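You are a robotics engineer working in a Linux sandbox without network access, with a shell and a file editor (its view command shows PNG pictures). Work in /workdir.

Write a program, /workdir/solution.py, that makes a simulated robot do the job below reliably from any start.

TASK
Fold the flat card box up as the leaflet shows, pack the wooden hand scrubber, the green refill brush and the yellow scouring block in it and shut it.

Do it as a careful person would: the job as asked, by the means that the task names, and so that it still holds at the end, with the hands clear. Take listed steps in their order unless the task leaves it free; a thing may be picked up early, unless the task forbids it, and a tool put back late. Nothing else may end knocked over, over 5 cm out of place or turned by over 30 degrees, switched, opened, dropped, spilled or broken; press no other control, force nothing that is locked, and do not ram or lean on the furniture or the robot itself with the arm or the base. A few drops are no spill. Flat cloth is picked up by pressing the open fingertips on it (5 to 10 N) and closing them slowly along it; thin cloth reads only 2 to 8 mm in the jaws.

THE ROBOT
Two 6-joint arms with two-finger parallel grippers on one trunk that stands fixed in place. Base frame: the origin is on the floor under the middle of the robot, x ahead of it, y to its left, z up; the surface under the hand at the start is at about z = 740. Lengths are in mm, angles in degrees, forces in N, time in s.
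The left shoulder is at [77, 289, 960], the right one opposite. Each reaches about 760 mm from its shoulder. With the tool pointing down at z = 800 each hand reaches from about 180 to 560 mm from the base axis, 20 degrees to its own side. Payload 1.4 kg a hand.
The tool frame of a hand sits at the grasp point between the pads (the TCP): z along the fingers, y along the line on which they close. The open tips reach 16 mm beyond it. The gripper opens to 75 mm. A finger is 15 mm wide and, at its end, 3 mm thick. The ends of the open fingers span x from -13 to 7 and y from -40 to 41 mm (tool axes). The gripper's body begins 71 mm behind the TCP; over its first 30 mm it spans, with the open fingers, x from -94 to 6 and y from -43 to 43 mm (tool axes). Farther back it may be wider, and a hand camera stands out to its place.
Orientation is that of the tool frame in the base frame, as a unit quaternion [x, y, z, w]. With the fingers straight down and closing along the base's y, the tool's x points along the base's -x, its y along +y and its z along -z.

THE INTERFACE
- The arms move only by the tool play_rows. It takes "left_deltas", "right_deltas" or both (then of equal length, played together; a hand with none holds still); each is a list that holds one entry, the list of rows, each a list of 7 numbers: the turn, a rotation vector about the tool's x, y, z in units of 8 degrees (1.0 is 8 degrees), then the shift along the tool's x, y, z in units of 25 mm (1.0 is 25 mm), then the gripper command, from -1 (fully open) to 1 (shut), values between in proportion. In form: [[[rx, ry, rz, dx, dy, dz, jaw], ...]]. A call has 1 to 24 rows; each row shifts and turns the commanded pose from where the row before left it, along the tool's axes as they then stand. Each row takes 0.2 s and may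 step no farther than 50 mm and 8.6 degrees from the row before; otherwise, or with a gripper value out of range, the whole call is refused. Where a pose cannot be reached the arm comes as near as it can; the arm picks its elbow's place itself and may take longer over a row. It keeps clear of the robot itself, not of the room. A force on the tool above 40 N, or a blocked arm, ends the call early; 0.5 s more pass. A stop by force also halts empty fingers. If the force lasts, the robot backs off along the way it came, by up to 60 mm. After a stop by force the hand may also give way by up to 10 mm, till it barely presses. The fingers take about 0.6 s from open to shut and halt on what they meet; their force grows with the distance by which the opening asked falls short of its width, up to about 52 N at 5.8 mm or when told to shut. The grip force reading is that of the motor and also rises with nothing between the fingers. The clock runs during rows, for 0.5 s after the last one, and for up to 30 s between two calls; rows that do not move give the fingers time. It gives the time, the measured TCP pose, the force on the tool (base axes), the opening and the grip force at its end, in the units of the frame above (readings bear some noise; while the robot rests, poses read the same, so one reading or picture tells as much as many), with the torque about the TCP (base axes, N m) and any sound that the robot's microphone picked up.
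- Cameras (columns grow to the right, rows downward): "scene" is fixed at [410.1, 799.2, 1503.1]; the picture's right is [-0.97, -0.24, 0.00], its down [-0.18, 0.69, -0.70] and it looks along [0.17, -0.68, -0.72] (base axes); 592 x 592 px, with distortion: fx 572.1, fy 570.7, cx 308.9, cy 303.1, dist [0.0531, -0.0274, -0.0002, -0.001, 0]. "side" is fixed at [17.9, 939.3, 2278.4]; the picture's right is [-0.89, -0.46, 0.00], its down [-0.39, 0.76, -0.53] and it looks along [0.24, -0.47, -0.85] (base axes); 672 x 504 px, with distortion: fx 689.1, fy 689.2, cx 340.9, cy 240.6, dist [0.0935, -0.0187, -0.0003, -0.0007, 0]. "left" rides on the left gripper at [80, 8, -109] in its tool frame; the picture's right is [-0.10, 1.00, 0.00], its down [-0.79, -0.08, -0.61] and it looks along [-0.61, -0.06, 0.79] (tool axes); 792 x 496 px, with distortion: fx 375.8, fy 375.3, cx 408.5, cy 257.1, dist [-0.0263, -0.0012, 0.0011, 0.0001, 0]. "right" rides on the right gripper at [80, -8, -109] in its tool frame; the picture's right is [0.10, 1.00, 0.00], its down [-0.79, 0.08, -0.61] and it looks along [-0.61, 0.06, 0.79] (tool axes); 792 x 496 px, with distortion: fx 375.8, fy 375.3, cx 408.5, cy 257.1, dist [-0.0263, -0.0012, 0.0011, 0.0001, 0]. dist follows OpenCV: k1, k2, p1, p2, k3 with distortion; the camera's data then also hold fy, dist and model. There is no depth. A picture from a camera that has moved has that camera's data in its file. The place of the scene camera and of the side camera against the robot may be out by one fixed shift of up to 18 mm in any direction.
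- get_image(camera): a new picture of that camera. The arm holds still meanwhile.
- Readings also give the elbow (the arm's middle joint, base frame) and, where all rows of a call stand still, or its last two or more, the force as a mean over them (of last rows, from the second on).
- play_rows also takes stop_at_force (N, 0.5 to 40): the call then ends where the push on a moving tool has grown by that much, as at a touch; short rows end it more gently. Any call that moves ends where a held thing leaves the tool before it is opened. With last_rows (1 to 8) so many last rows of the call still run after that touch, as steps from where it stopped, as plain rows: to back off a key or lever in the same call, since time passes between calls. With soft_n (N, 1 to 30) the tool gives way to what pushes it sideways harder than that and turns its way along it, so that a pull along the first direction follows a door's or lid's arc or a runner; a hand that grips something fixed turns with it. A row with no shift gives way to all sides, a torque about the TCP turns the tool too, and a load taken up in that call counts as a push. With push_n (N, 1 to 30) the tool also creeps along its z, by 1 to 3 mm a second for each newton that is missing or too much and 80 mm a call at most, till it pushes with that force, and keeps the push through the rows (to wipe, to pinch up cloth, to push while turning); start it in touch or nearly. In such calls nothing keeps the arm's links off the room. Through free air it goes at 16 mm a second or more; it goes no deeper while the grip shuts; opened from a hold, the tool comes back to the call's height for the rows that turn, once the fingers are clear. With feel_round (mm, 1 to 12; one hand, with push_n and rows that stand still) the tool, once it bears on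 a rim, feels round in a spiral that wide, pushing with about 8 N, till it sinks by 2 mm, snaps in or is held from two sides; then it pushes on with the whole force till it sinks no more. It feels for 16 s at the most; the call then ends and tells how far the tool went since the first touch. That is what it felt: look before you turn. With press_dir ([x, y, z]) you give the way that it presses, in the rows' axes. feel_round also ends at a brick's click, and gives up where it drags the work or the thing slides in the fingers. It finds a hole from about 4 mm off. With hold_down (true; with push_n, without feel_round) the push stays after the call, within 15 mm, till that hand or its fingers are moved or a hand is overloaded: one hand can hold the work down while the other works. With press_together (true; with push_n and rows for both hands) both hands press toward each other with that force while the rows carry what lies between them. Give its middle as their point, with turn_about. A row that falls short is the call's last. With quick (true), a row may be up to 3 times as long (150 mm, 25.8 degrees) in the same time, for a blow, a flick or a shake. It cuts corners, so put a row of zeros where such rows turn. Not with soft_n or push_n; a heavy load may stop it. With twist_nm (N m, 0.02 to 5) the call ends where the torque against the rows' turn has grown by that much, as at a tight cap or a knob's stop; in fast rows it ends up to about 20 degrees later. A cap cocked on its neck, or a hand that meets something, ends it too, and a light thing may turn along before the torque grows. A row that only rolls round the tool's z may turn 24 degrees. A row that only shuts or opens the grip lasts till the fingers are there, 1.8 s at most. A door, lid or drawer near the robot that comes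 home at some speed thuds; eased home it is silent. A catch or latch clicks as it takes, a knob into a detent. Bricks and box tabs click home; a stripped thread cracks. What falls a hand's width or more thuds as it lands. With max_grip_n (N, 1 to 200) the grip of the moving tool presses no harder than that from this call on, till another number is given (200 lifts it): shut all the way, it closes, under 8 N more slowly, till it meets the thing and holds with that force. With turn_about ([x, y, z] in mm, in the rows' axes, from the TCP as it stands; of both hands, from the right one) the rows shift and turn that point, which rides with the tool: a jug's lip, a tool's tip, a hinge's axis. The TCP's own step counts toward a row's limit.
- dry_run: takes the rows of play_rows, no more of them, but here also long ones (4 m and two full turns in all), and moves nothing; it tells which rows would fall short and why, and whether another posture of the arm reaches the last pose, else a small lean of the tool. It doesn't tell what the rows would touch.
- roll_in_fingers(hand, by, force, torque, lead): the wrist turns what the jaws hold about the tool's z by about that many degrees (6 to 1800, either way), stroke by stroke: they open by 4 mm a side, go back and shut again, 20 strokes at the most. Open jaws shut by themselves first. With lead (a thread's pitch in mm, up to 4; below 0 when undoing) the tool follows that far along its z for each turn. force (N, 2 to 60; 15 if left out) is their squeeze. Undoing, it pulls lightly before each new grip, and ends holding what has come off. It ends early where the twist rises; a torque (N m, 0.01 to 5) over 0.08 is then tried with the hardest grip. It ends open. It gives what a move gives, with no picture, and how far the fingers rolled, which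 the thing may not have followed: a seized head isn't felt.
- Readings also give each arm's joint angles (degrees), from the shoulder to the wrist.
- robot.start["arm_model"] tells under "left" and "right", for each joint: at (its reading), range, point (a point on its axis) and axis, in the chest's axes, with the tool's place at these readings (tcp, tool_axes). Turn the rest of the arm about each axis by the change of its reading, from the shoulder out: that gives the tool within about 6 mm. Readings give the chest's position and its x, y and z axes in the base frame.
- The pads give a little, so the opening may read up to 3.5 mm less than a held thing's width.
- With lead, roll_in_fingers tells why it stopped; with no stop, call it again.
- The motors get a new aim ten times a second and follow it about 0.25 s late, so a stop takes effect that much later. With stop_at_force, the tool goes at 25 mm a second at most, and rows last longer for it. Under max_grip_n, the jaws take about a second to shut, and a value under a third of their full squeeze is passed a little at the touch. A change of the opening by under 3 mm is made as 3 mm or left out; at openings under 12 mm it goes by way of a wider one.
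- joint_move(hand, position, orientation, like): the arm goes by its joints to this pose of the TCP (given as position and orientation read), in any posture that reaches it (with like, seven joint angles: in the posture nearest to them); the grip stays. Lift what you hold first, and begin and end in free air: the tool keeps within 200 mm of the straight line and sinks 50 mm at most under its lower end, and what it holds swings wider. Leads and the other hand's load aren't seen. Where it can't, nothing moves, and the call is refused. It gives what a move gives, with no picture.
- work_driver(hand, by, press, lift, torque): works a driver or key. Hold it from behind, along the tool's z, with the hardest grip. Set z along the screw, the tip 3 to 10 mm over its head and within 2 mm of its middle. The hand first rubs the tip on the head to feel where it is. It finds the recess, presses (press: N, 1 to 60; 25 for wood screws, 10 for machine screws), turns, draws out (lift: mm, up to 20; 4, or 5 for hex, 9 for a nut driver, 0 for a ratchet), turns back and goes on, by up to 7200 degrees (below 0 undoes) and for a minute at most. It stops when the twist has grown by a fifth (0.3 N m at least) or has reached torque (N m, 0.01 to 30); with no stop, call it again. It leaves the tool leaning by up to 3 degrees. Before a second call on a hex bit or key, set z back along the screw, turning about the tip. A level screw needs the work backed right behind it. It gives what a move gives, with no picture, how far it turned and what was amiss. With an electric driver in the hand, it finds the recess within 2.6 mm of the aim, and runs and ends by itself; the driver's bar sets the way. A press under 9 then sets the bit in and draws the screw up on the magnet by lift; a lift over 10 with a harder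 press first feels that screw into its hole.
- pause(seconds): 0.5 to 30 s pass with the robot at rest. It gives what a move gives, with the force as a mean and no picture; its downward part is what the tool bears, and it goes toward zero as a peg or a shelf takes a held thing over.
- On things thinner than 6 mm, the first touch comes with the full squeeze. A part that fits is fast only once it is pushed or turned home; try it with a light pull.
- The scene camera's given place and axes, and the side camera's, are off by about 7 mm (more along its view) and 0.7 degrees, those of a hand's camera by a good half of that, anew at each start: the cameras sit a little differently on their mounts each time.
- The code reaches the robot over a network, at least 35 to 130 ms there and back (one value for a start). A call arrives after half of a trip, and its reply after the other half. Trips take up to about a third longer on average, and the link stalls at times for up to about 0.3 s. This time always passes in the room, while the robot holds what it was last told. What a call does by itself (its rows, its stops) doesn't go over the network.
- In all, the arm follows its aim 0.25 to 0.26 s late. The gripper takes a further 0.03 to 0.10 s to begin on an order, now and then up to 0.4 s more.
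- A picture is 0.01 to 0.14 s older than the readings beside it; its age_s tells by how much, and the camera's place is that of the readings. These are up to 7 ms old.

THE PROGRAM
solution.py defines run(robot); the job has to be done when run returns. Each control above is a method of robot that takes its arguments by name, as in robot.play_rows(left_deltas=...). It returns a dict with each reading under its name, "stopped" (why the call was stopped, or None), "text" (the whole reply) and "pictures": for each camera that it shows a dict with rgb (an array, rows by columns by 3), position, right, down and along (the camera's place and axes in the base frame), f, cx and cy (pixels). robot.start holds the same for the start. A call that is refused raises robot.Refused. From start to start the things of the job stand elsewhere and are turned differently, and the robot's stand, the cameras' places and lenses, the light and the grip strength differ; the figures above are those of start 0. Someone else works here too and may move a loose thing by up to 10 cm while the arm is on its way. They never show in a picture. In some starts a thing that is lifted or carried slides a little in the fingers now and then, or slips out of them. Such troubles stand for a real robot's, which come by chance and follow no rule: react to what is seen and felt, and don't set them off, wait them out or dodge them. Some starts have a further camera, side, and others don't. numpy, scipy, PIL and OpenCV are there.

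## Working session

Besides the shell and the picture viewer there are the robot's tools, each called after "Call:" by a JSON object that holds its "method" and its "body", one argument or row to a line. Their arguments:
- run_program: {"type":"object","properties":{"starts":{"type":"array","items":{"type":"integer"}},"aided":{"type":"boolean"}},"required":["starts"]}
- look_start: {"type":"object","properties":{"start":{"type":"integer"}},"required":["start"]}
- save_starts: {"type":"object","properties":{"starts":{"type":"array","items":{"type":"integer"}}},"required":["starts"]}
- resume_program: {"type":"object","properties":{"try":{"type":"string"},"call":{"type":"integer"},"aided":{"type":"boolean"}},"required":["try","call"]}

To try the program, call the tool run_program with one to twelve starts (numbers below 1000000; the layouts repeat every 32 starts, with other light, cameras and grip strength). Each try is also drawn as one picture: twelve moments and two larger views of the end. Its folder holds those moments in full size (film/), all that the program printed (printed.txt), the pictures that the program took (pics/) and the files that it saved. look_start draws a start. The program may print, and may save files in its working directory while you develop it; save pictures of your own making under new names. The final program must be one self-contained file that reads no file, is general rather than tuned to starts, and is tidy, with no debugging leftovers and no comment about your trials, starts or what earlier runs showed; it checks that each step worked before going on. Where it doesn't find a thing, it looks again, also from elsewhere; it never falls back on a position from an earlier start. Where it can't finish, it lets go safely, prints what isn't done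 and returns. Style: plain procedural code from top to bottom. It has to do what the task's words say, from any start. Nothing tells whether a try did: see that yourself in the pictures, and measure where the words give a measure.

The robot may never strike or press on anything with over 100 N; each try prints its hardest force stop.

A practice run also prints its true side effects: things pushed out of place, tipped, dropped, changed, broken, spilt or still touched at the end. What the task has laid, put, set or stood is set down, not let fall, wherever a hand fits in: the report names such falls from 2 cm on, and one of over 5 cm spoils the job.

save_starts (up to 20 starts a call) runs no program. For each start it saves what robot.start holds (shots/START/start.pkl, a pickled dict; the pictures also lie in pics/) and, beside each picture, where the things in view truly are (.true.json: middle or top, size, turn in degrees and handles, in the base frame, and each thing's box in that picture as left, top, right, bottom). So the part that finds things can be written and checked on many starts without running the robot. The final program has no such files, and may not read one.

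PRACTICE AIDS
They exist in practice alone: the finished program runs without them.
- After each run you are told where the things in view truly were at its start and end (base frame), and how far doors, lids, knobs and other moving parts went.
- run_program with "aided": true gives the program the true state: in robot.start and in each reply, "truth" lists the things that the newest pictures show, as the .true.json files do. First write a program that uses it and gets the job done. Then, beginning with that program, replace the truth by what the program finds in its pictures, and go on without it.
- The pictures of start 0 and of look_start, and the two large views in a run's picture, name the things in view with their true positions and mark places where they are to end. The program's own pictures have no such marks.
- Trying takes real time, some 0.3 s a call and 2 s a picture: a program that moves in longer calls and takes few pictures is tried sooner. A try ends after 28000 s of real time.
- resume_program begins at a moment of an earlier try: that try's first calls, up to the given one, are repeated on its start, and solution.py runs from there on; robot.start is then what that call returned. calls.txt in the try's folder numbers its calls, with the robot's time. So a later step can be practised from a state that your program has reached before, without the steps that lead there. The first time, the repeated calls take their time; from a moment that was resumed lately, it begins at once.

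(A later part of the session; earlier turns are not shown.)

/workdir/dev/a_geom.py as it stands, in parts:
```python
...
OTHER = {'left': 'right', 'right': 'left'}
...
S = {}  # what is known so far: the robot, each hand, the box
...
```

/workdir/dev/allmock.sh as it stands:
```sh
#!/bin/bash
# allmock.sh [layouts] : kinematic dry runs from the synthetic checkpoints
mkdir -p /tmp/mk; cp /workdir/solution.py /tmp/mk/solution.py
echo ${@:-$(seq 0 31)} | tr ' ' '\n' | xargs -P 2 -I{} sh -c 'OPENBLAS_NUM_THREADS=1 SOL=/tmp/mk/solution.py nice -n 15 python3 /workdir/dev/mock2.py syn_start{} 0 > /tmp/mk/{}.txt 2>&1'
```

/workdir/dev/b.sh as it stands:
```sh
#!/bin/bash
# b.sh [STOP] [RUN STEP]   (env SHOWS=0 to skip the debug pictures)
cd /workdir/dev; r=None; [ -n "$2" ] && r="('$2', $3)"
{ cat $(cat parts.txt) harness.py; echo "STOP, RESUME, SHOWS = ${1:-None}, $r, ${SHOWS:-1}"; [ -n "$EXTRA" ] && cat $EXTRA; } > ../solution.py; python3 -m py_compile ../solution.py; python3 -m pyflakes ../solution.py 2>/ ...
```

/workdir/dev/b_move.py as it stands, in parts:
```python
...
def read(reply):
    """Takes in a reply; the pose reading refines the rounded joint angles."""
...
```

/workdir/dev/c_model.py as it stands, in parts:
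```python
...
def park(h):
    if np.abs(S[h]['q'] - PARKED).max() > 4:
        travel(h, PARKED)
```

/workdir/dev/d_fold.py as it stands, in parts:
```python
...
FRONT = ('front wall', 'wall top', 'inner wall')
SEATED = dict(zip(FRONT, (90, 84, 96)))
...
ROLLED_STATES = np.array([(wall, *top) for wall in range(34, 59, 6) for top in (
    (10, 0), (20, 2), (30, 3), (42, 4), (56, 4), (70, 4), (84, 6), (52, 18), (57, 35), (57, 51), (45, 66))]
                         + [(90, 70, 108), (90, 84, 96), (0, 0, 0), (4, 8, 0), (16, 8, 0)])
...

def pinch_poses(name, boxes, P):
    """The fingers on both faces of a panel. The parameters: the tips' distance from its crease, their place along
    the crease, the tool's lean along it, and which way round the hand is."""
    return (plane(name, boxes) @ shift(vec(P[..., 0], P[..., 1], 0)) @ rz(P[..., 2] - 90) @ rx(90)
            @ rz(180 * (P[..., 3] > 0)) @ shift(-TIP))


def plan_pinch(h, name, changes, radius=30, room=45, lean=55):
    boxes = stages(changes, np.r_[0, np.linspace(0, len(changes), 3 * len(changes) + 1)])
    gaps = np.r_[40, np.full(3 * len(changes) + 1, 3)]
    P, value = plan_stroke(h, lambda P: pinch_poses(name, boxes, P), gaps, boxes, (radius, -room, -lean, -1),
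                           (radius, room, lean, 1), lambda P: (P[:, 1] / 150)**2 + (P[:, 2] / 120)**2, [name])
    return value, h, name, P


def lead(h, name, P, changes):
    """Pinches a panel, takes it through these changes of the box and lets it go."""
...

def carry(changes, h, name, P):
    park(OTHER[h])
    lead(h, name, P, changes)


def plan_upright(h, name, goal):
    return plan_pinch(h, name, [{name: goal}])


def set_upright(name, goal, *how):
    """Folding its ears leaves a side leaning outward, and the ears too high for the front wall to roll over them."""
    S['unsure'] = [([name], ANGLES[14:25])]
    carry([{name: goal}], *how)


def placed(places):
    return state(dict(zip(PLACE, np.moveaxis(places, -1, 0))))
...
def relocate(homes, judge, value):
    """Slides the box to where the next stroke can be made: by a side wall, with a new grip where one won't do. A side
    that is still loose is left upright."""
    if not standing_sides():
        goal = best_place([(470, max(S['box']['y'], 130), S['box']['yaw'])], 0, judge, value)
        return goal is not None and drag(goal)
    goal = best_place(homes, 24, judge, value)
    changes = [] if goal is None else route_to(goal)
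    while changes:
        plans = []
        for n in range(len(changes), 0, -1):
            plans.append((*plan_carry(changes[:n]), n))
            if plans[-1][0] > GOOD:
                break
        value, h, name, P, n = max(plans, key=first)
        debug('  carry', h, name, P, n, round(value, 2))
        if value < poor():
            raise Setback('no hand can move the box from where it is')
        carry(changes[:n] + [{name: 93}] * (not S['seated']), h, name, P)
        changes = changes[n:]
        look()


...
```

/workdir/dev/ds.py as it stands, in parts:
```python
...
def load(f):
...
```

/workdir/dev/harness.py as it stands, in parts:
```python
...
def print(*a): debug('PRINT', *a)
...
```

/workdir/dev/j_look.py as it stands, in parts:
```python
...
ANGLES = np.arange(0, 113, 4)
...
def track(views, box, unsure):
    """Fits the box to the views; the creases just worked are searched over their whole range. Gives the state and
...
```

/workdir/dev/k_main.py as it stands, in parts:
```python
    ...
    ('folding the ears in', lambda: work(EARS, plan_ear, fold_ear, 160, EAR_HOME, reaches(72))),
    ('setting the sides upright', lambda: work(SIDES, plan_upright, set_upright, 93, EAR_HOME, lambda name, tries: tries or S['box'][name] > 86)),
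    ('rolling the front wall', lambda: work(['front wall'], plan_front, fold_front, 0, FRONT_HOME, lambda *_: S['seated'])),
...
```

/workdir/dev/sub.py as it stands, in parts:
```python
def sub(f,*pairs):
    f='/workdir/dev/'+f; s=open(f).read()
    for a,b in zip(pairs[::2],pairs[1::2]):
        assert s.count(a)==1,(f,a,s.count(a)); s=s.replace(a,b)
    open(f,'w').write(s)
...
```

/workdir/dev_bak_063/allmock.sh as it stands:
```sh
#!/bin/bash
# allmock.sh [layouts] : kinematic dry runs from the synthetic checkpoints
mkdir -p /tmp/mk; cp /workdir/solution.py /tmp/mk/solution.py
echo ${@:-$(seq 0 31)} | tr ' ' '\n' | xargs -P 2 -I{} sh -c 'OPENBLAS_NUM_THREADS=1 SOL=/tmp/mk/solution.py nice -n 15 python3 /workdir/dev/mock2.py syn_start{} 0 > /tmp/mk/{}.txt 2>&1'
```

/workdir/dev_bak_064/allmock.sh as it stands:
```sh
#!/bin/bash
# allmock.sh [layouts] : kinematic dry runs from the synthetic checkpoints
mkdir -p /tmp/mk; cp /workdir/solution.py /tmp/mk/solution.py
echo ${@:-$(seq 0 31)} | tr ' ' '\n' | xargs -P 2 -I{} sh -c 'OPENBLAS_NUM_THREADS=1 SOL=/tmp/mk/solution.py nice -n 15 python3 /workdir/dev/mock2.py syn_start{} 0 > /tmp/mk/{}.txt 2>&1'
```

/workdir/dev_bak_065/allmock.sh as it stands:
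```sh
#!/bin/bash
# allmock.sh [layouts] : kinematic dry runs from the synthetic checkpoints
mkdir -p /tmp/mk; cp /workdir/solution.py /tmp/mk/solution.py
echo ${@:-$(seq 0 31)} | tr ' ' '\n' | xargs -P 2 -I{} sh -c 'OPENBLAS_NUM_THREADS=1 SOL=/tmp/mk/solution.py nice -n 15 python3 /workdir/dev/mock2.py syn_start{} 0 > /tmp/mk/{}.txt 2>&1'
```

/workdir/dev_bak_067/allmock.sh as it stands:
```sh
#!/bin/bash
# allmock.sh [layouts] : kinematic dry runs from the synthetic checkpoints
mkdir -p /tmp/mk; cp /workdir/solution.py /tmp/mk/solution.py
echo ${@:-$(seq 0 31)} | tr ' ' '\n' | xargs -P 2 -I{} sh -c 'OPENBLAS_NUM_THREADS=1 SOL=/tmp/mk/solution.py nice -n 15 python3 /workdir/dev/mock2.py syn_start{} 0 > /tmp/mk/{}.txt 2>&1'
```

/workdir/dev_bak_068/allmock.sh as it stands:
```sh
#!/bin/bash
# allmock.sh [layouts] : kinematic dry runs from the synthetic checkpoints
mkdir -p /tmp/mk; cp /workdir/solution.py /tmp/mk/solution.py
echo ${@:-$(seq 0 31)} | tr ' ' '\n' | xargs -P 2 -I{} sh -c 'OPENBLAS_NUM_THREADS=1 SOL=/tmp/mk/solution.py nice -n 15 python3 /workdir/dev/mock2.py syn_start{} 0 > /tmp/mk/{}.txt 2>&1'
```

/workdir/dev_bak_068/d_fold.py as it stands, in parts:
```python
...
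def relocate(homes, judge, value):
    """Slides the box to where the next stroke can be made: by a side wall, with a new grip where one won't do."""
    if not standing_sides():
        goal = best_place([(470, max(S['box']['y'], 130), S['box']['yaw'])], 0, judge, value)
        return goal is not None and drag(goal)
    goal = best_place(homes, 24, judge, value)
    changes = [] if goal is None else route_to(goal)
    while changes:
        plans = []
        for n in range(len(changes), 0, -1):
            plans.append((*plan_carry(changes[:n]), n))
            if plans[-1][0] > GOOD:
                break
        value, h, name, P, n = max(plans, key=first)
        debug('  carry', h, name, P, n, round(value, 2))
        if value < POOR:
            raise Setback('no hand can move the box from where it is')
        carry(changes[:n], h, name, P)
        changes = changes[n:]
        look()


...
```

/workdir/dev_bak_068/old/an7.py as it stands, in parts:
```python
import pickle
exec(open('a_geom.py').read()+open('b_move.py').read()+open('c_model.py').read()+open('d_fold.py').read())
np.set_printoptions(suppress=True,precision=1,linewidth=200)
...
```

```bash
cd /workdir/dev; cat > ed.py <<'E'
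from sub import *
sub('d_fold.py',
'''def carry(changes, h, name, P):
    park(OTHER[h])
    lead(h, name, P, changes)


def plan_upright(h, name, goal):
    return plan_pinch(h, name, [{name: goal}])


def set_upright(name, goal, *how):
    """Folding its ears leaves a side leaning outward, and the ears too high for the front wall to roll over them."""
    S['unsure'] = [([name], ANGLES[14:25])]
    carry([{name: goal}], *how)
''','''def carry(changes, h, name, P):
    """Moves the box by a side wall. One that is still loose is left upright."""
    park(OTHER[h])
    if not S['seated']:
        changes, S['unsure'] = changes + [{name: UPRIGHT}], [([name], ANGLES[14:25])]
    lead(h, name, P, changes)


def plan_upright(h, name, _):
    return plan_pinch(h, name, [{name: UPRIGHT}])


def set_upright(_, __, *how):
    """Folding its ears leaves a side leaning outward, and the ears too high for the front wall to roll over them."""
    carry([], *how)
''',
"def pinch_poses(name, boxes, P):","UPRIGHT = 93\n\n\ndef pinch_poses(name, boxes, P):",
'''with a new grip where one won't do. A side
    that is still loose is left upright."""''','''with a new grip where one won't do."""''',
"carry(changes[:n] + [{name: 93}] * (not S['seated']), h, name, P)","carry(changes[:n], h, name, P)")
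sub('k_main.py',"set_upright, 93,","set_upright, 0,")
E
python3 ed.py; SHOWS=0 ./b.sh; cat off.py | head -12; cat > z3.py <<'E'
exec(open('/workdir/dev/ds.py').read())
for n in (81,107):
    V,now,d=load('/workdir/runs/068_start177/v%03d.pkl'%n)
    print([round(S['box'][k]) for k in FRONT],S['loose'])
    for g in (None,SEATED):
        if g: S['box'].update(g)
        b,s=track(V,S['box'],[(FRONT,ROLLED_STATES)])
        print(n,[round(b[k]) for k in FRONT],[round(now.get(k,-99)) for k in FRONT],round(s,2))
    if n==81: cv2.imwrite('/tmp/a.png',np.hstack([v['rgb'][...,::-1] for v in V]))
E
python3 z3.py; grep -n "def scan_angles" -A28 g_see.py
(OPENBLAS_NUM_THREADS=1 timeout 400 python3 mock2.py 068_start232 0 2>&1 | grep -v "^ *\[" | head -30 | cut -c1-150)
```

```text
import pickle,sys,time,builtins
debug=lambda *a,**k:builtins.print(*a,**k)
show=debug_reply=debug_views=debug_box=checkpoint=lambda *a,**k:None
exec(''.join(open('/workdir/dev/'+f).read() for f in open('/workdir/dev/parts.txt').read().split()+['draw.py']))
np.set_printoptions(suppress=True,precision=1,linewidth=200)
for h in HANDS: S[h]=dict(cal=np.zeros(12),q=np.array([-30,0,95,70,90,0.]),gap=0,load=np.zeros(6))
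S.update(attempt=0,clutter=[],edge=0,clicks=0,loose=set(),unsure=[],reply={h+'_finger_gap':0 for h in HANDS})
FLAT={n:0. for n in PANELS if n!='base'}
S['box']=dict(x=400.,y=105.,yaw=-95.,tip=0.,**FLAT)
TRAY={**{n:90. for n in PANELS if 'side' in n or 'ear' in n},'front wall':90,'wall top':85,'inner wall':94}
[44, 17, 1] {'right side', 'right back ear', 'right front ear', 'left side', 'front wall', 'left back ear', 'wall top', 'left front ear', 'inner wall'}
81 [61, 46, 7] [90, 84, 95] 0.75
81 [88, 82, 91] [90, 84, 95] 0.91
[61, 46, 7] {'right side', 'right back ear', 'right front ear', 'left side', 'front wall', 'left back ear', 'wall top', 'left front ear', 'inner wall'}
107 [87, 64, 105] [90, 87, 93] 0.83
107 [87, 81, 91] [90, 87, 93] 0.83
176:def scan_angles(views, box, names, angles):
177-    """The state, of those with the creases at these angles, in which their panels' edges stand out best."""
178-    moving = [name for name, (parent, *_) in PANELS.items() if name in names or parent in names or 'tip' in names]
179-    scores = np.zeros(len(angles))
180-    for i, angle in enumerate(angles):
181-        for view in views:
182-            _, _, X, across, outer = box_edges(view, with_angles(box, names, angle), moving)
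183-            scores[i] += (np.minimum(edge_profiles(view, X, across, outer, 3)[3].max(1, initial=0), 1.2) - .45).sum()
184-    return with_angles(box, names, angles[scores.argmax()])
185-
186-
187-def locate_box(views, box, shifts, turns):
188-    """The state, of those shifted and turned by so much, whose silhouette parts card from table best."""
189-    probes = []
190-    for view in views:
191-        eye, poses = view['pose'][:3, 3], panel_poses(box)
192-        X = apply(blank_pose(box), np.mgrid[-210:211:15, -250:381:15, 3:4].reshape(3, -1).T)
193-        met = np.isfinite(cast(eye, X, poses)[0]).reshape(29, -1).astype(np.uint8)
194-        band = cv2.morphologyEx(met, cv2.MORPH_GRADIENT, np.ones((5, 5))).ravel() > 0
195-        probes.append((apply(inv(blank_pose(box)), X[band]), met.ravel()[band] * 2. - 1))
196-
197-    def score(P):
198-        total = 0
199-        for view, (X, sign) in zip(views, probes):
200-            at = pixels(view, apply(blank_pose(dict(zip(PLACE, P.T))), X))
201-            tone, free = sample(view['tone'], at), sample(view['open'], at) * (sample(view['light'], at) > 3.7)
202-            level = (tone * free).sum(1, keepdims=True) / (free.sum(1, keepdims=True) + 1)
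203-            total = total + (np.clip(tone - level, -.04, .04) * free) @ sign
204-        return total
  in place left side -2.28
  place [ 410.   327.6 -137.1] -2.35
  place [ 410.   247.6 -137.1] -0.75
  drag left [  5.2 -80.   -0. ] [-0.3 39.9 84.2] -0.0
== right side 151 right [ 16.   -1.9  -0.7  18.2  29.2 -15. ] -0.75
  in place left side -1.56
  place [365 120 -95] -0.39
  route [ 410.   247.6 -137.1] [365 120 -95] [-13.2  -0.7  -2.3] [22. 20. 20. 20. 20. 20. 20. 20. 20. 25. 25. 15.]
  carry left right side [30.  -0.2 -0.1 -0.5] 4 -0.0
== left side 151 left [ 7.7  0.1  0.8 -0.5 38.6  0.4] -0.4
CHECK 1 cpu 14 rows 670
== left back ear 160 left [  9.1  28.9  44.7   2.3 -11.1 -39.9] -0.62
== left front ear 160 left [  5.2  28.8  96.6 -33.7 -22.4 -35.1] -0.92
  in place right back ear -1.22
  place [ 365  120 -103] -2.04
  place [365 120 -87] -1.17
  place [ 385  180 -111] -1.19
  place [365 180 -95] -1.47
  place [365 180 -79] -1.64
  place [ 345  160 -111] -1.4
  place [345 120 -71] -1.18
  place [325 120 -95] -2.01
  place [ 365  240 -103] -2.13
  place [365 240 -87] -1.48
== right back ear 160 right [ -4.7 -32.7 -19.2  -8.4  -3.8  65.2] -1.22
  in place right front ear -2.24
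  place [ 365  120 -103] -2.27
  place [365 120 -87] -1.79
  place [ 385  180 -111] -2.06
  place [365 180 -95] -2.24
```

```bash
cd /workdir/dev; ./allmock.sh 3 8 17 0 9 23 28 12; for n in 3 8 17 0 9 23 28 12; do echo "$n: $(grep -c CHECK /tmp/mk/$n.txt) $(grep '== front' /tmp/mk/$n.txt | awk '{print $(NF-1), $NF}' | tr '\n' ';') $(grep 'PRINT\|Error' /tmp/mk/$n.txt | head -2)"; done
```

```text
3: 10 4 -1.17;10 -0.28; 
8: 10 4 -1.22;10 -0.23; 
17: 10 4 -1.2;10 -0.29; 
0: 10 10 -0.24; 
9: 10 10 -0.81; 
23: 10 10 -0.24; 
28: 10 10 -0.34; 
12: 10 10 -0.32; 
```

```bash
cd /workdir/dev; cat final.py; python3 final.py; python3 astcheck.py; wc ../solution.py; head -40 ../solution.py; grep -n "debug\|show(\|truth\|open(" ../solution.py | head; awk 'length>125' ../solution.py | wc -l
```

```text
# final.py : builds the finished program from the parts, without the debug lines
import re,subprocess
src=''.join(open('/workdir/dev/'+p).read() for p in open('/workdir/dev/parts.txt').read().split())
src=''.join(l for l in src.splitlines(True) if not re.match(r'\s*(debug\w*|show|checkpoint)\(',l))
head=open('/workdir/dev/head.txt').read()
open('/workdir/solution.py','w').write(head+src)
compile(src,'s','exec')
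assert not re.search(r'debug|show\(|checkpoint|RESUME',src), re.findall(r'.*(?:debug|show\(|checkpoint|RESUME).*',src)
print(len(src.splitlines()),'lines; longest',max(map(len,src.splitlines())))
2257 lines; longest 145
unused globals ['run', '_']
  2263  14499 103846 ../solution.py
"""Folds the flat card box, packs the three things in it and shuts it.

The hand cameras first look at the flat blank from many postures, which gives each arm's errors. From then on a model
of the box is fitted to pictures after every stroke, and each stroke is planned on that model: one hand holds the card
down, the other one folds. Where the arms can't reach a crease, the box is slid to where they can.
"""
import cv2
import numpy as np
from scipy.ndimage import binary_closing, binary_fill_holes, binary_opening, distance_transform_edt, map_coordinates
from scipy.optimize import least_squares
from scipy.spatial.distance import cdist
from scipy.spatial.transform import Rotation

HANDS = ('left', 'right')
SIDE = {'left': 1, 'right': -1}
OTHER = {'left': 'right', 'right': 'left'}
TABLE = 740.
S = {}  # what is known so far: the robot, each hand, the box


class Setback(Exception):
    """A step did not work."""


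# ---------------------------------------------------------------- poses (4 x 4, any batch shape)

def vec(*parts):
    return np.stack(np.broadcast_arrays(*[np.asarray(p, float) for p in parts]), -1)


def shift(t):
    t = np.asarray(t, float)
    T = np.zeros(t.shape[:-1] + (4, 4)) + np.eye(4)
    T[..., :3, 3] = t
    return T


def turn(v):
    """Rotation by a rotation vector in degrees."""
    v = np.radians(v)
13
```

Call:
{"method": "run_program", "body": {
  "starts": [262,266,268,275,277,281,284,285,286,291,299,301]
}}

```text
start 262: the program ran to its end; ended at 1813 s after 1064 calls; force stops 0; side effects: none; picture: runs/069_start262/film.png
truly, at the start (base frame, mm): flat card box middle [534.0, 69.0, 741.0], turned 44.0 degrees; wooden hand scrubber middle [576.0, -315.0, 754.0], turned 80.0 degrees; flat card box inside top [532.0, 70.0, 743.0], turned 44.0 degrees; green refill brush middle [495.0, -292.0, 754.0], turned -104.0 degrees; yellow scouring block middle [411.0, -275.0, 754.0], turned 73.0 degrees; flat card box left back ear middle [374.0, 56.0, 741.0], turned to 0.0 degrees (shut 90.0, open 0.0); flat card box left lid wing middle [310.0, 136.0, 741.0], turned to 0.0 degrees (shut 90.0, open 0.0); flat card box left side middle [446.0, -17.0, 741.0], turned to 0.0 degrees (shut 90.0, open 0.0); grey order tray middle [494.0, -295.0, 746.0], turned 76.0 degrees; flat card box lid middle [393.0, 213.0, 741.0], turned to 0.0 degrees (shut 90.0, open 0.0); flat card box back wall middle [461.0, 143.0, 741.0], turned to -0.0 degrees (shut 90.0, open 0.0); flat card box lid flap middle [327.0, 279.0, 741.0], turned to 0.0 degrees (shut 90.0, open 0.0); flat card box left front ear middle [518.0, -90.0, 741.0],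 turned to -0.0 degrees (shut 90.0, open 0.0); flat card box right lid wing middle [471.0, 294.0, 741.0], turned to 0.0 degrees (shut 90.0, open 0.0); flat card box front wall middle [606.0, -5.0, 741.0], turned to -0.0 degrees (shut 90.0, open 0.0); flat card box right back ear middle [550.0, 228.0, 741.0], turned to 0.0 degrees (shut 90.0, open 0.0)
truly, at the end (base frame, mm): flat card box middle [387.0, 119.0, 741.0], turned -7.0 degrees; wooden hand scrubber middle [414.0, 93.0, 753.0], turned 175.0 degrees; flat card box inside top [387.0, 121.0, 743.0], turned -7.0 degrees; green refill brush middle [417.0, 152.0, 753.0], turned -134.0 degrees; yellow scouring block middle [347.0, 136.0, 753.0], turned 83.0 degrees; flat card box left back ear middle [329.0, 200.0, 768.0], turned to 89.5 degrees (shut 90.0, open 0.0); flat card box back wall middle [396.0, 196.0, 768.0], turned to 87.8 degrees (shut 90.0, open 0.0); grey order tray middle [502.0, -297.0, 746.0], turned 76.0 degrees; tea towel middle [591.0, 532.0, 760.0], its own corners [[704.0, 457.0, 769.0], [704.0, 606.0, 745.0], [490.0, 606.0, 745.0], [482.0, 461.0, 764.0]], 25% lying open; flat card box right back ear middle [462.0, 184.0, 767.0], turned to 89.5 degrees (shut 90.0, open 0.0); white towel tub middle [593.0, 530.0, 765.0], turned -90.0 degrees; flat card box left lid wing middle [297.0, 134.0, 771.0], turned to 92.1 degrees (shut 90.0, open 0.0); flat card box lid middle [388.0, 126.0, 791.0], turned to 94.9 degrees (shut 90.0, open 0.0); flat card box left side middle [291.0, 130.0, 768.0], turned to 90.5 degrees (shut 90.0, open 0.0); flat card box right lid wing middle [478.0, 113.0, 771.0], turned to 94.0 degrees (shut 90.0, open 0.0)
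truly, parts that move: flat card box left back ear turns from 90 (shut) to 0 (open) degrees: 0 at the start, -32.5 to 164.5 on the way, 89.5 at the end; flat card box left lid wing turns from 90 (shut) to 0 (open) degrees: 0 at the start, 0 to 172 on the way, 92.1 at the end; flat card box left side turns from 90 (shut) to 0 (open) degrees: 0 at the start, 0 to 148 on the way, 90.5 at the end; flat card box lid turns from 90 (shut) to 0 (open) degrees: 0 at the start, -0.5 to 94.9 on the way, 94.9 at the end; flat card box back wall turns from 90 (shut) to 0 (open) degrees: -0 at the start, -1.2 to 90.5 on the way, 87.8 at the end; flat card box lid flap turns from 90 (shut) to 0 (open) degrees: 0 at the start, -1 to 114.7 on the way, 84.9 at the end; flat card box left front ear turns from 90 (shut) to 0 (open) degrees: -0 at the start, -32.5 to 166.5 on the way, 89.6 at the end; flat card box right lid wing turns from 90 (shut) to 0 (open) degrees: 0 at the start, 0 to 172 on the way, 94 at the end
the box has moved

start 266: the program ran to its end; ended at 1733 s after 1001 calls; force stops 0; side effects: none; picture: runs/069_start266/film.png
truly, at the start (base frame, mm): flat card box middle [428.0, 147.0, 741.0], turned -76.0 degrees; wooden hand scrubber middle [485.0, -145.0, 754.0], turned -85.0 degrees; flat card box inside top [429.0, 147.0, 743.0], turned -76.0 degrees; green refill brush middle [570.0, -147.0, 754.0], turned 91.0 degrees; yellow scouring block middle [655.0, -143.0, 754.0], turned -92.0 degrees; flat card box wall top middle [299.0, 114.0, 741.0], turned to -0.0 degrees (shut 90.0, open 0.0); flat card box front wall middle [328.0, 122.0, 741.0], turned to -0.0 degrees (shut 90.0, open 0.0); flat card box inner wall middle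 [270.0, 107.0, 741.0], turned to -0.0 degrees (shut 90.0, open 0.0); flat card box right front ear middle [358.0, 3.0, 741.0], turned to -0.0 degrees (shut 90.0, open 0.0); flat card box left front ear middle [298.0, 241.0, 741.0], turned to -0.0 degrees (shut 90.0, open 0.0); flat card box right side middle [458.0, 27.0, 741.0], turned to 0.0 degrees (shut 90.0, open 0.0); flat card box left side middle [398.0, 266.0, 741.0], turned to 0.0 degrees (shut 90.0, open 0.0); flat card box back wall middle [528.0, 172.0, 741.0], turned to -0.0 degrees (shut 90.0, open 0.0); flat card box right back ear middle [557.0, 52.0, 741.0], turned to 0.0 degrees (shut 90.0, open 0.0); flat card box left back ear middle [497.0, 291.0, 741.0], turned to 0.0 degrees (shut 90.0, open 0.0); flat card box lid middle [623.0, 196.0, 741.0], turned to 0.0 degrees (shut 90.0, open 0.0)
truly, at the end (base frame, mm): flat card box middle [381.0, 108.0, 741.0], turned -7.0 degrees; wooden hand scrubber middle [404.0, 81.0, 753.0], turned -6.0 degrees; flat card box inside top [381.0, 109.0, 743.0], turned -7.0 degrees; green refill brush middle [411.0, 142.0, 753.0], turned -167.0 degrees; yellow scouring block middle [335.0, 121.0, 753.0], turned -98.0 degrees; flat card box left back ear middle [323.0, 189.0, 768.0], turned to 89.5 degrees (shut 90.0, open 0.0); flat card box back wall middle [390.0, 185.0, 768.0], turned to 87.8 degrees (shut 90.0, open 0.0); flat card box right back ear middle [456.0, 172.0, 768.0], turned to 89.5 degrees (shut 90.0, open 0.0); flat card box left lid wing middle [291.0, 123.0, 771.0], turned to 93.4 degrees (shut 90.0, open 0.0); flat card box lid middle [382.0, 115.0, 791.0], turned to 94.8 degrees (shut 90.0, open 0.0); flat card box left side middle [285.0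, 119.0, 768.0], turned to 89.7 degrees (shut 90.0, open 0.0); tea towel middle [591.0, 632.0, 760.0], its own corners [[704.0, 557.0, 769.0], [704.0, 706.0, 745.0], [490.0, 706.0, 745.0], [482.0, 561.0, 764.0]], 25% lying open; white towel tub middle [593.0, 630.0, 765.0], turned -90.0 degrees
truly, parts that move: flat card box wall top turns from 90 (shut) to 0 (open) degrees: -0 at the start, -0 to 98.6 on the way, 80.1 at the end; flat card box front wall turns from 90 (shut) to 0 (open) degrees: -0 at the start, -2.8 to 90.5 on the way, 89.6 at the end; flat card box inner wall turns from 90 (shut) to 0 (open) degrees: -0 at the start, -0 to 110.2 on the way, 99 at the end; flat card box right front ear turns from 90 (shut) to 0 (open) degrees: -0 at the start, -68.9 to 158.7 on the way, 89.6 at the end; flat card box left front ear turns from 90 (shut) to 0 (open) degrees: -0 at the start, -37.4 to 156.2 on the way, 89.6 at the end; flat card box right side turns from 90 (shut) to 0 (open) degrees: 0 at the start, 0 to 158.2 on the way, 90.8 at the end; flat card box left side turns from 90 (shut) to 0 (open) degrees: 0 at the start, 0 to 149.4 on the way, 89.7 at the end; flat card box back wall turns from 90 (shut) to 0 (open) degrees: -0 at the start, -0.7 to 90.5 on the way, 87.8 at the end
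the left hand is far off its path
the right hand is far off its path

start 268: the program ran to its end; ended at 1655 s after 948 calls; force stops 1, the hardest at 54 N; side effects: none; picture: runs/069_start268/film.png
truly, at the start (base frame, mm): flat card box middle [370.0, 119.0, 741.0], turned -96.0 degrees; wooden hand scrubber middle [410.0, -338.0, 754.0], turned 14.0 degrees; flat card box inside top [372.0, 119.0, 743.0], turned -96.0 degrees; green refill brush middle [397.0, -254.0, 754.0], turned -170.0 degrees; yellow scouring block middle [379.0, -171.0, 754.0], turned 7.0 degrees; flat card box front wall middle [267.0, 130.0, 741.0], turned to -0.0 degrees (shut 90.0, open 0.0); flat card box right side middle [357.0, -3.0, 741.0], turned to 0.0 degrees (shut 90.0, open 0.0); flat card box right front ear middle [255.0, 7.0, 741.0], turned to -0.0 degrees (shut 90.0, open 0.0); flat card box wall top middle [237.0, 133.0, 741.0], turned to -0.0 degrees (shut 90.0, open 0.0); flat card box inner wall middle [208.0, 136.0, 741.0], turned to -0.0 degrees (shut 90.0, open 0.0); grey order tray middle [395.0, -254.0, 746.0], turned 10.0 degrees; flat card box back wall middle [473.0, 108.0, 741.0], turned to -0.0 degrees (shut 90.0, open 0.0); flat card box right back ear middle [459.0, -14.0, 741.0], turned to 0.0 degrees (shut 90.0, open 0.0); flat card box left side middle [383.0, 242.0, 741.0], turned to 0.0 degrees (shut 90.0, open 0.0); flat card box left front ear middle [281.0, 252.0, 741.0], turned to -0.0 degrees (shut 90.0, open 0.0); flat card box left back ear middle [485.0, 231.0, 741.0], turned to 0.0 degrees (shut 90.0, open 0.0)
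truly, at the end (base frame, mm): flat card box middle [383.0, 115.0, 741.0], turned -6.0 degrees; wooden hand scrubber middle [415.0, 89.0, 753.0], turned -5.0 degrees; flat card box inside top [383.0, 117.0, 743.0], turned -6.0 degrees; green refill brush middle [414.0, 150.0, 753.0], turned -151.0 degrees; yellow scouring block middle [343.0, 135.0, 753.0], turned 84.0 degrees; grey order tray middle [399.0, -245.0, 746.0], turned 11.0 degrees; flat card box left back ear middle [324.0, 196.0, 768.0], turned to 89.5 degrees (shut 90.0, open 0.0); flat card box back wall middle [391.0, 193.0, 768.0], turned to 87.8 degrees (shut 90.0, open 0.0); flat card box right back ear middle [457.0, 181.0, 768.0], turned to 89.5 degrees (shut 90.0, open 0.0); tea towel middle [591.0, 582.0, 760.0], its own corners [[704.0, 507.0, 769.0], [704.0, 656.0, 745.0], [490.0, 656.0, 745.0], [482.0, 511.0, 764.0]], 25% lying open; flat card box left lid wing middle [292.0, 130.0, 771.0], turned to 91.9 degrees (shut 90.0, open 0.0); flat card box lid middle [383.0, 122.0, 791.0], turned to 94.9 degrees (shut 90.0, open 0.0); white towel tub middle [593.0, 580.0, 765.0], turned -90.0 degrees; flat card box left side middle [287.0, 126.0, 768.0], turned to 90.6 degrees (shut 90.0, open 0.0)
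truly, parts that move: flat card box front wall turns from 90 (shut) to 0 (open) degrees: -0 at the start, -0 to 90.5 on the way, 89.5 at the end; flat card box right side turns from 90 (shut) to 0 (open) degrees: 0 at the start, 0 to 153.8 on the way, 90.6 at the end; flat card box right front ear turns from 90 (shut) to 0 (open) degrees: -0 at the start, -53.6 to 165.1 on the way, 89.6 at the end; flat card box wall top turns from 90 (shut) to 0 (open) degrees: -0 at the start, -0 to 98.8 on the way, 80.8 at the end; flat card box inner wall turns from 90 (shut) to 0 (open) degrees: -0 at the start, -0 to 103.2 on the way, 98.3 at the end; flat card box back wall turns from 90 (shut) to 0 (open) degrees: -0 at the start, -1.4 to 90.5 on the way, 87.8 at the end; flat card box right back ear turns from 90 (shut) to 0 (open) degrees: 0 at the start, -53.5 to 162.8 on the way, 89.5 at the end; flat card box left side turns from 90 (shut) to 0 (open) degrees: 0 at the start, 0 to 152.2 on the way, 90.6 at the end
the left arm was held up
the left arm was held up

start 275: the program ran to its end; ended at 1781 s after 1021 calls; force stops 1, the hardest at 40 N; side effects: none; picture: runs/069_start275/film.png
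truly, at the start (base frame, mm): flat card box middle [402.0, 225.0, 741.0], turned -24.0 degrees; wooden hand scrubber middle [345.0, -85.0, 754.0], turned -163.0 degrees; flat card box inside top [403.0, 226.0, 743.0], turned -24.0 degrees; green refill brush middle [362.0, -168.0, 754.0], turned 13.0 degrees; yellow scouring block middle [384.0, -250.0, 754.0], turned -170.0 degrees; grey order tray middle [365.0, -168.0, 746.0], turned -167.0 degrees; flat card box inner wall middle [336.0, 76.0, 741.0], turned to 0.0 degrees (shut 90.0, open 0.0); flat card box wall top middle [348.0, 103.0, 741.0], turned to -0.0 degrees (shut 90.0, open 0.0); flat card box left front ear middle [248.0, 181.0, 741.0], turned to -0.0 degrees (shut 90.0, open 0.0); flat card box front wall middle [360.0, 130.0, 741.0], turned to -0.0 degrees (shut 90.0, open 0.0); flat card box right front ear middle [473.0, 81.0, 741.0], turned to -0.0 degrees (shut 90.0, open 0.0); flat card box left side middle [290.0, 275.0, 741.0], turned to 0.0 degrees (shut 90.0, open 0.0); flat card box right side middle [515.0, 174.0, 741.0], turned to 0.0 degrees (shut 90.0, open 0.0); flat card box left back ear middle [332.0, 368.0, 741.0], turned to 0.0 degrees (shut 90.0, open 0.0); flat card box back wall middle [444.0, 319.0, 741.0], turned to -0.0 degrees (shut 90.0, open 0.0); flat card box right back ear middle [556.0, 268.0, 741.0], turned to 0.0 degrees (shut 90.0, open 0.0)
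truly, at the end (base frame, mm): flat card box middle [386.0, 102.0, 741.0], turned -7.0 degrees; wooden hand scrubber middle [413.0, 79.0, 753.0], turned 172.0 degrees; flat card box inside top [386.0, 103.0, 743.0], turned -7.0 degrees; green refill brush middle [414.0, 136.0, 753.0], turned 93.0 degrees; yellow scouring block middle [346.0, 123.0, 753.0], turned -97.0 degrees; flat card box left back ear middle [329.0, 183.0, 768.0], turned to 89.5 degrees (shut 90.0, open 0.0); flat card box back wall middle [396.0, 179.0, 768.0], turned to 87.8 degrees (shut 90.0, open 0.0); grey order tray middle [369.0, -162.0, 746.0], turned -167.0 degrees; flat card box right back ear middle [462.0, 166.0, 768.0], turned to 89.5 degrees (shut 90.0, open 0.0); flat card box left lid wing middle [296.0, 118.0, 771.0], turned to 92.6 degrees (shut 90.0, open 0.0); flat card box lid middle [387.0, 109.0, 791.0], turned to 94.9 degrees (shut 90.0, open 0.0); flat card box left side middle [290.0, 114.0, 768.0], turned to 90.4 degrees (shut 90.0, open 0.0); tea towel middle [541.0, 682.0, 760.0], its own corners [[654.0, 607.0, 769.0], [654.0, 756.0, 745.0], [440.0, 756.0, 745.0], [432.0, 611.0, 764.0]], 25% lying open; white towel tub middle [543.0, 680.0, 765.0], turned -90.0 degrees
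truly, parts that move: flat card box inner wall turns from 90 (shut) to 0 (open) degrees: 0 at the start, -0.1 to 107.4 on the way, 98.6 at the end; flat card box wall top turns from 90 (shut) to 0 (open) degrees: -0 at the start, -0 to 98.8 on the way, 80.6 at the end; flat card box left front ear turns from 90 (shut) to 0 (open) degrees: -0 at the start, -21 to 149.7 on the way, 89.6 at the end; flat card box front wall turns from 90 (shut) to 0 (open) degrees: -0 at the start, -0 to 91.2 on the way, 89.5 at the end; flat card box right front ear turns from 90 (shut) to 0 (open) degrees: -0 at the start, -39.8 to 165.2 on the way, 89.6 at the end; flat card box left side turns from 90 (shut) to 0 (open) degrees: 0 at the start, 0 to 144 on the way, 90.4 at the end; flat card box right side turns from 90 (shut) to 0 (open) degrees: 0 at the start, 0 to 150 on the way, 90.1 at the end; flat card box left back ear turns from 90 (shut) to 0 (open) degrees: 0 at the start, -20.9 to 165.1 on the way, 89.5 at the end
the left arm was held up

start 277: the program ran to its end; ended at 1846 s after 1012 calls; force stops 0; side effects: none; picture: runs/069_start277/film.png
truly, at the start (base frame, mm): flat card box middle [329.0, 163.0, 741.0], turned 25.0 degrees; wooden hand scrubber middle [282.0, -288.0, 754.0], turned 13.0 degrees; flat card box inside top [328.0, 164.0, 743.0], turned 25.0 degrees; green refill brush middle [272.0, -203.0, 754.0], turned -171.0 degrees; yellow scouring block middle [256.0, -120.0, 754.0], turned 6.0 degrees; grey order tray middle [269.0, -204.0, 746.0], turned 9.0 degrees; flat card box left side middle [218.0, 110.0, 741.0], turned to 0.0 degrees (shut 90.0, open 0.0); flat card box left front ear middle [261.0, 17.0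, 741.0], turned to -0.0 degrees (shut 90.0, open 0.0); flat card box front wall middle [373.0, 69.0, 741.0], turned to -0.0 degrees (shut 90.0, open 0.0); flat card box wall top middle [386.0, 42.0, 741.0], turned to -0.0 degrees (shut 90.0, open 0.0); flat card box inner wall middle [398.0, 15.0, 741.0], turned to 0.0 degrees (shut 90.0, open 0.0); flat card box left back ear middle [174.0, 203.0, 741.0], turned to 0.0 degrees (shut 90.0, open 0.0); flat card box back wall middle [285.0, 256.0, 741.0], turned to -0.0 degrees (shut 90.0, open 0.0); flat card box right side middle [441.0, 215.0, 741.0], turned to 0.0 degrees (shut 90.0, open 0.0); flat card box right front ear middle [484.0, 122.0, 741.0], turned to -0.0 degrees (shut 90.0, open 0.0); flat card box left lid wing middle [141.0, 300.0, 741.0], turned to 0.0 degrees (shut 90.0, open 0.0)
truly, at the end (base frame, mm): flat card box middle [386.0, 119.0, 741.0], turned -6.0 degrees; wooden hand scrubber middle [409.0, 94.0, 753.0], turned 171.0 degrees; flat card box inside top [386.0, 120.0, 743.0], turned -6.0 degrees; green refill brush middle [414.0, 149.0, 753.0], turned -18.0 degrees; yellow scouring block middle [343.0, 137.0, 753.0], turned 87.0 degrees; flat card box left back ear middle [326.0, 198.0, 768.0], turned to 89.8 degrees (shut 90.0, open 0.0); flat card box back wall middle [394.0, 196.0, 768.0], turned to 87.7 degrees (shut 90.0, open 0.0); tea towel middle [491.0, 632.0, 760.0], its own corners [[604.0, 557.0, 769.0], [604.0, 706.0, 745.0], [390.0, 706.0, 745.0], [382.0, 561.0, 764.0]], 25% lying open; grey order tray middle [269.0, -208.0, 746.0], turned 8.0 degrees; white towel tub middle [493.0, 630.0, 765.0], turned -90.0 degrees; flat card box right back ear middle [460.0, 185.0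, 768.0], turned to 89.5 degrees (shut 90.0, open 0.0); flat card box left lid wing middle [295.0, 132.0, 772.0], turned to 89.7 degrees (shut 90.0, open 0.0); flat card box lid middle [387.0, 126.0, 792.0], turned to 94.2 degrees (shut 90.0, open 0.0); flat card box left side middle [290.0, 128.0, 768.0], turned to 89.6 degrees (shut 90.0, open 0.0); flat card box right lid wing middle [477.0, 114.0, 772.0], turned to 93.2 degrees (shut 90.0, open 0.0)
truly, parts that move: flat card box left side turns from 90 (shut) to 0 (open) degrees: 0 at the start, 0 to 149.5 on the way, 89.6 at the end; flat card box left front ear turns from 90 (shut) to 0 (open) degrees: -0 at the start, -38.3 to 161 on the way, 89.6 at the end; flat card box front wall turns from 90 (shut) to 0 (open) degrees: -0 at the start, -0 to 90.5 on the way, 89.5 at the end; flat card box wall top turns from 90 (shut) to 0 (open) degrees: -0 at the start, -0 to 97.9 on the way, 80.1 at the end; flat card box inner wall turns from 90 (shut) to 0 (open) degrees: 0 at the start, -2.6 to 111.4 on the way, 99 at the end; flat card box left back ear turns from 90 (shut) to 0 (open) degrees: 0 at the start, -38.2 to 160.9 on the way, 89.8 at the end; flat card box back wall turns from 90 (shut) to 0 (open) degrees: -0 at the start, -1.5 to 90.5 on the way, 87.7 at the end; flat card box right side turns from 90 (shut) to 0 (open) degrees: 0 at the start, 0 to 149.3 on the way, 89.6 at the end

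start 281: the program ran to its end; ended at 1921 s after 1086 calls; force stops 0; side effects: none; picture: runs/069_start281/film.png
truly, at the start (base frame, mm): flat card box middle [540.0, 195.0, 741.0], turned 43.0 degrees; wooden hand scrubber middle [682.0, -269.0, 754.0], turned 97.0 degrees; flat card box inside top [539.0, 196.0, 743.0], turned 43.0 degrees; green refill brush middle [597.0, -271.0, 754.0], turned -87.0 degrees; yellow scouring block middle [513.0, -279.0, 754.0], turned 90.0 degrees; flat card box left back ear middle [380.0, 187.0, 741.0], turned to 0.0 degrees (shut 90.0, open 0.0); flat card box left side middle [450.0, 111.0, 741.0], turned to 0.0 degrees (shut 90.0, open 0.0); flat card box left lid wing middle [319.0, 269.0, 741.0], turned to 0.0 degrees (shut 90.0, open 0.0); flat card box back wall middle [471.0, 271.0, 741.0], turned to -0.0 degrees (shut 90.0, open 0.0); flat card box left front ear middle [519.0, 36.0, 741.0], turned to -0.0 degrees (shut 90.0, open 0.0); flat card box lid middle [404.0, 343.0, 741.0], turned to 0.0 degrees (shut 90.0, open 0.0); flat card box lid flap middle [341.0, 412.0, 741.0], turned to 0.0 degrees (shut 90.0, open 0.0); flat card box front wall middle [610.0, 119.0, 741.0], turned to -0.0 degrees (shut 90.0, open 0.0); flat card box wall top middle [631.0, 97.0, 741.0], turned to -0.0 degrees (shut 90.0, open 0.0); flat card box right back ear middle [562.0, 353.0, 741.0], turned to 0.0 degrees (shut 90.0, open 0.0); flat card box inner wall middle [650.0, 75.0, 741.0], turned to 0.0 degrees (shut 90.0, open 0.0)
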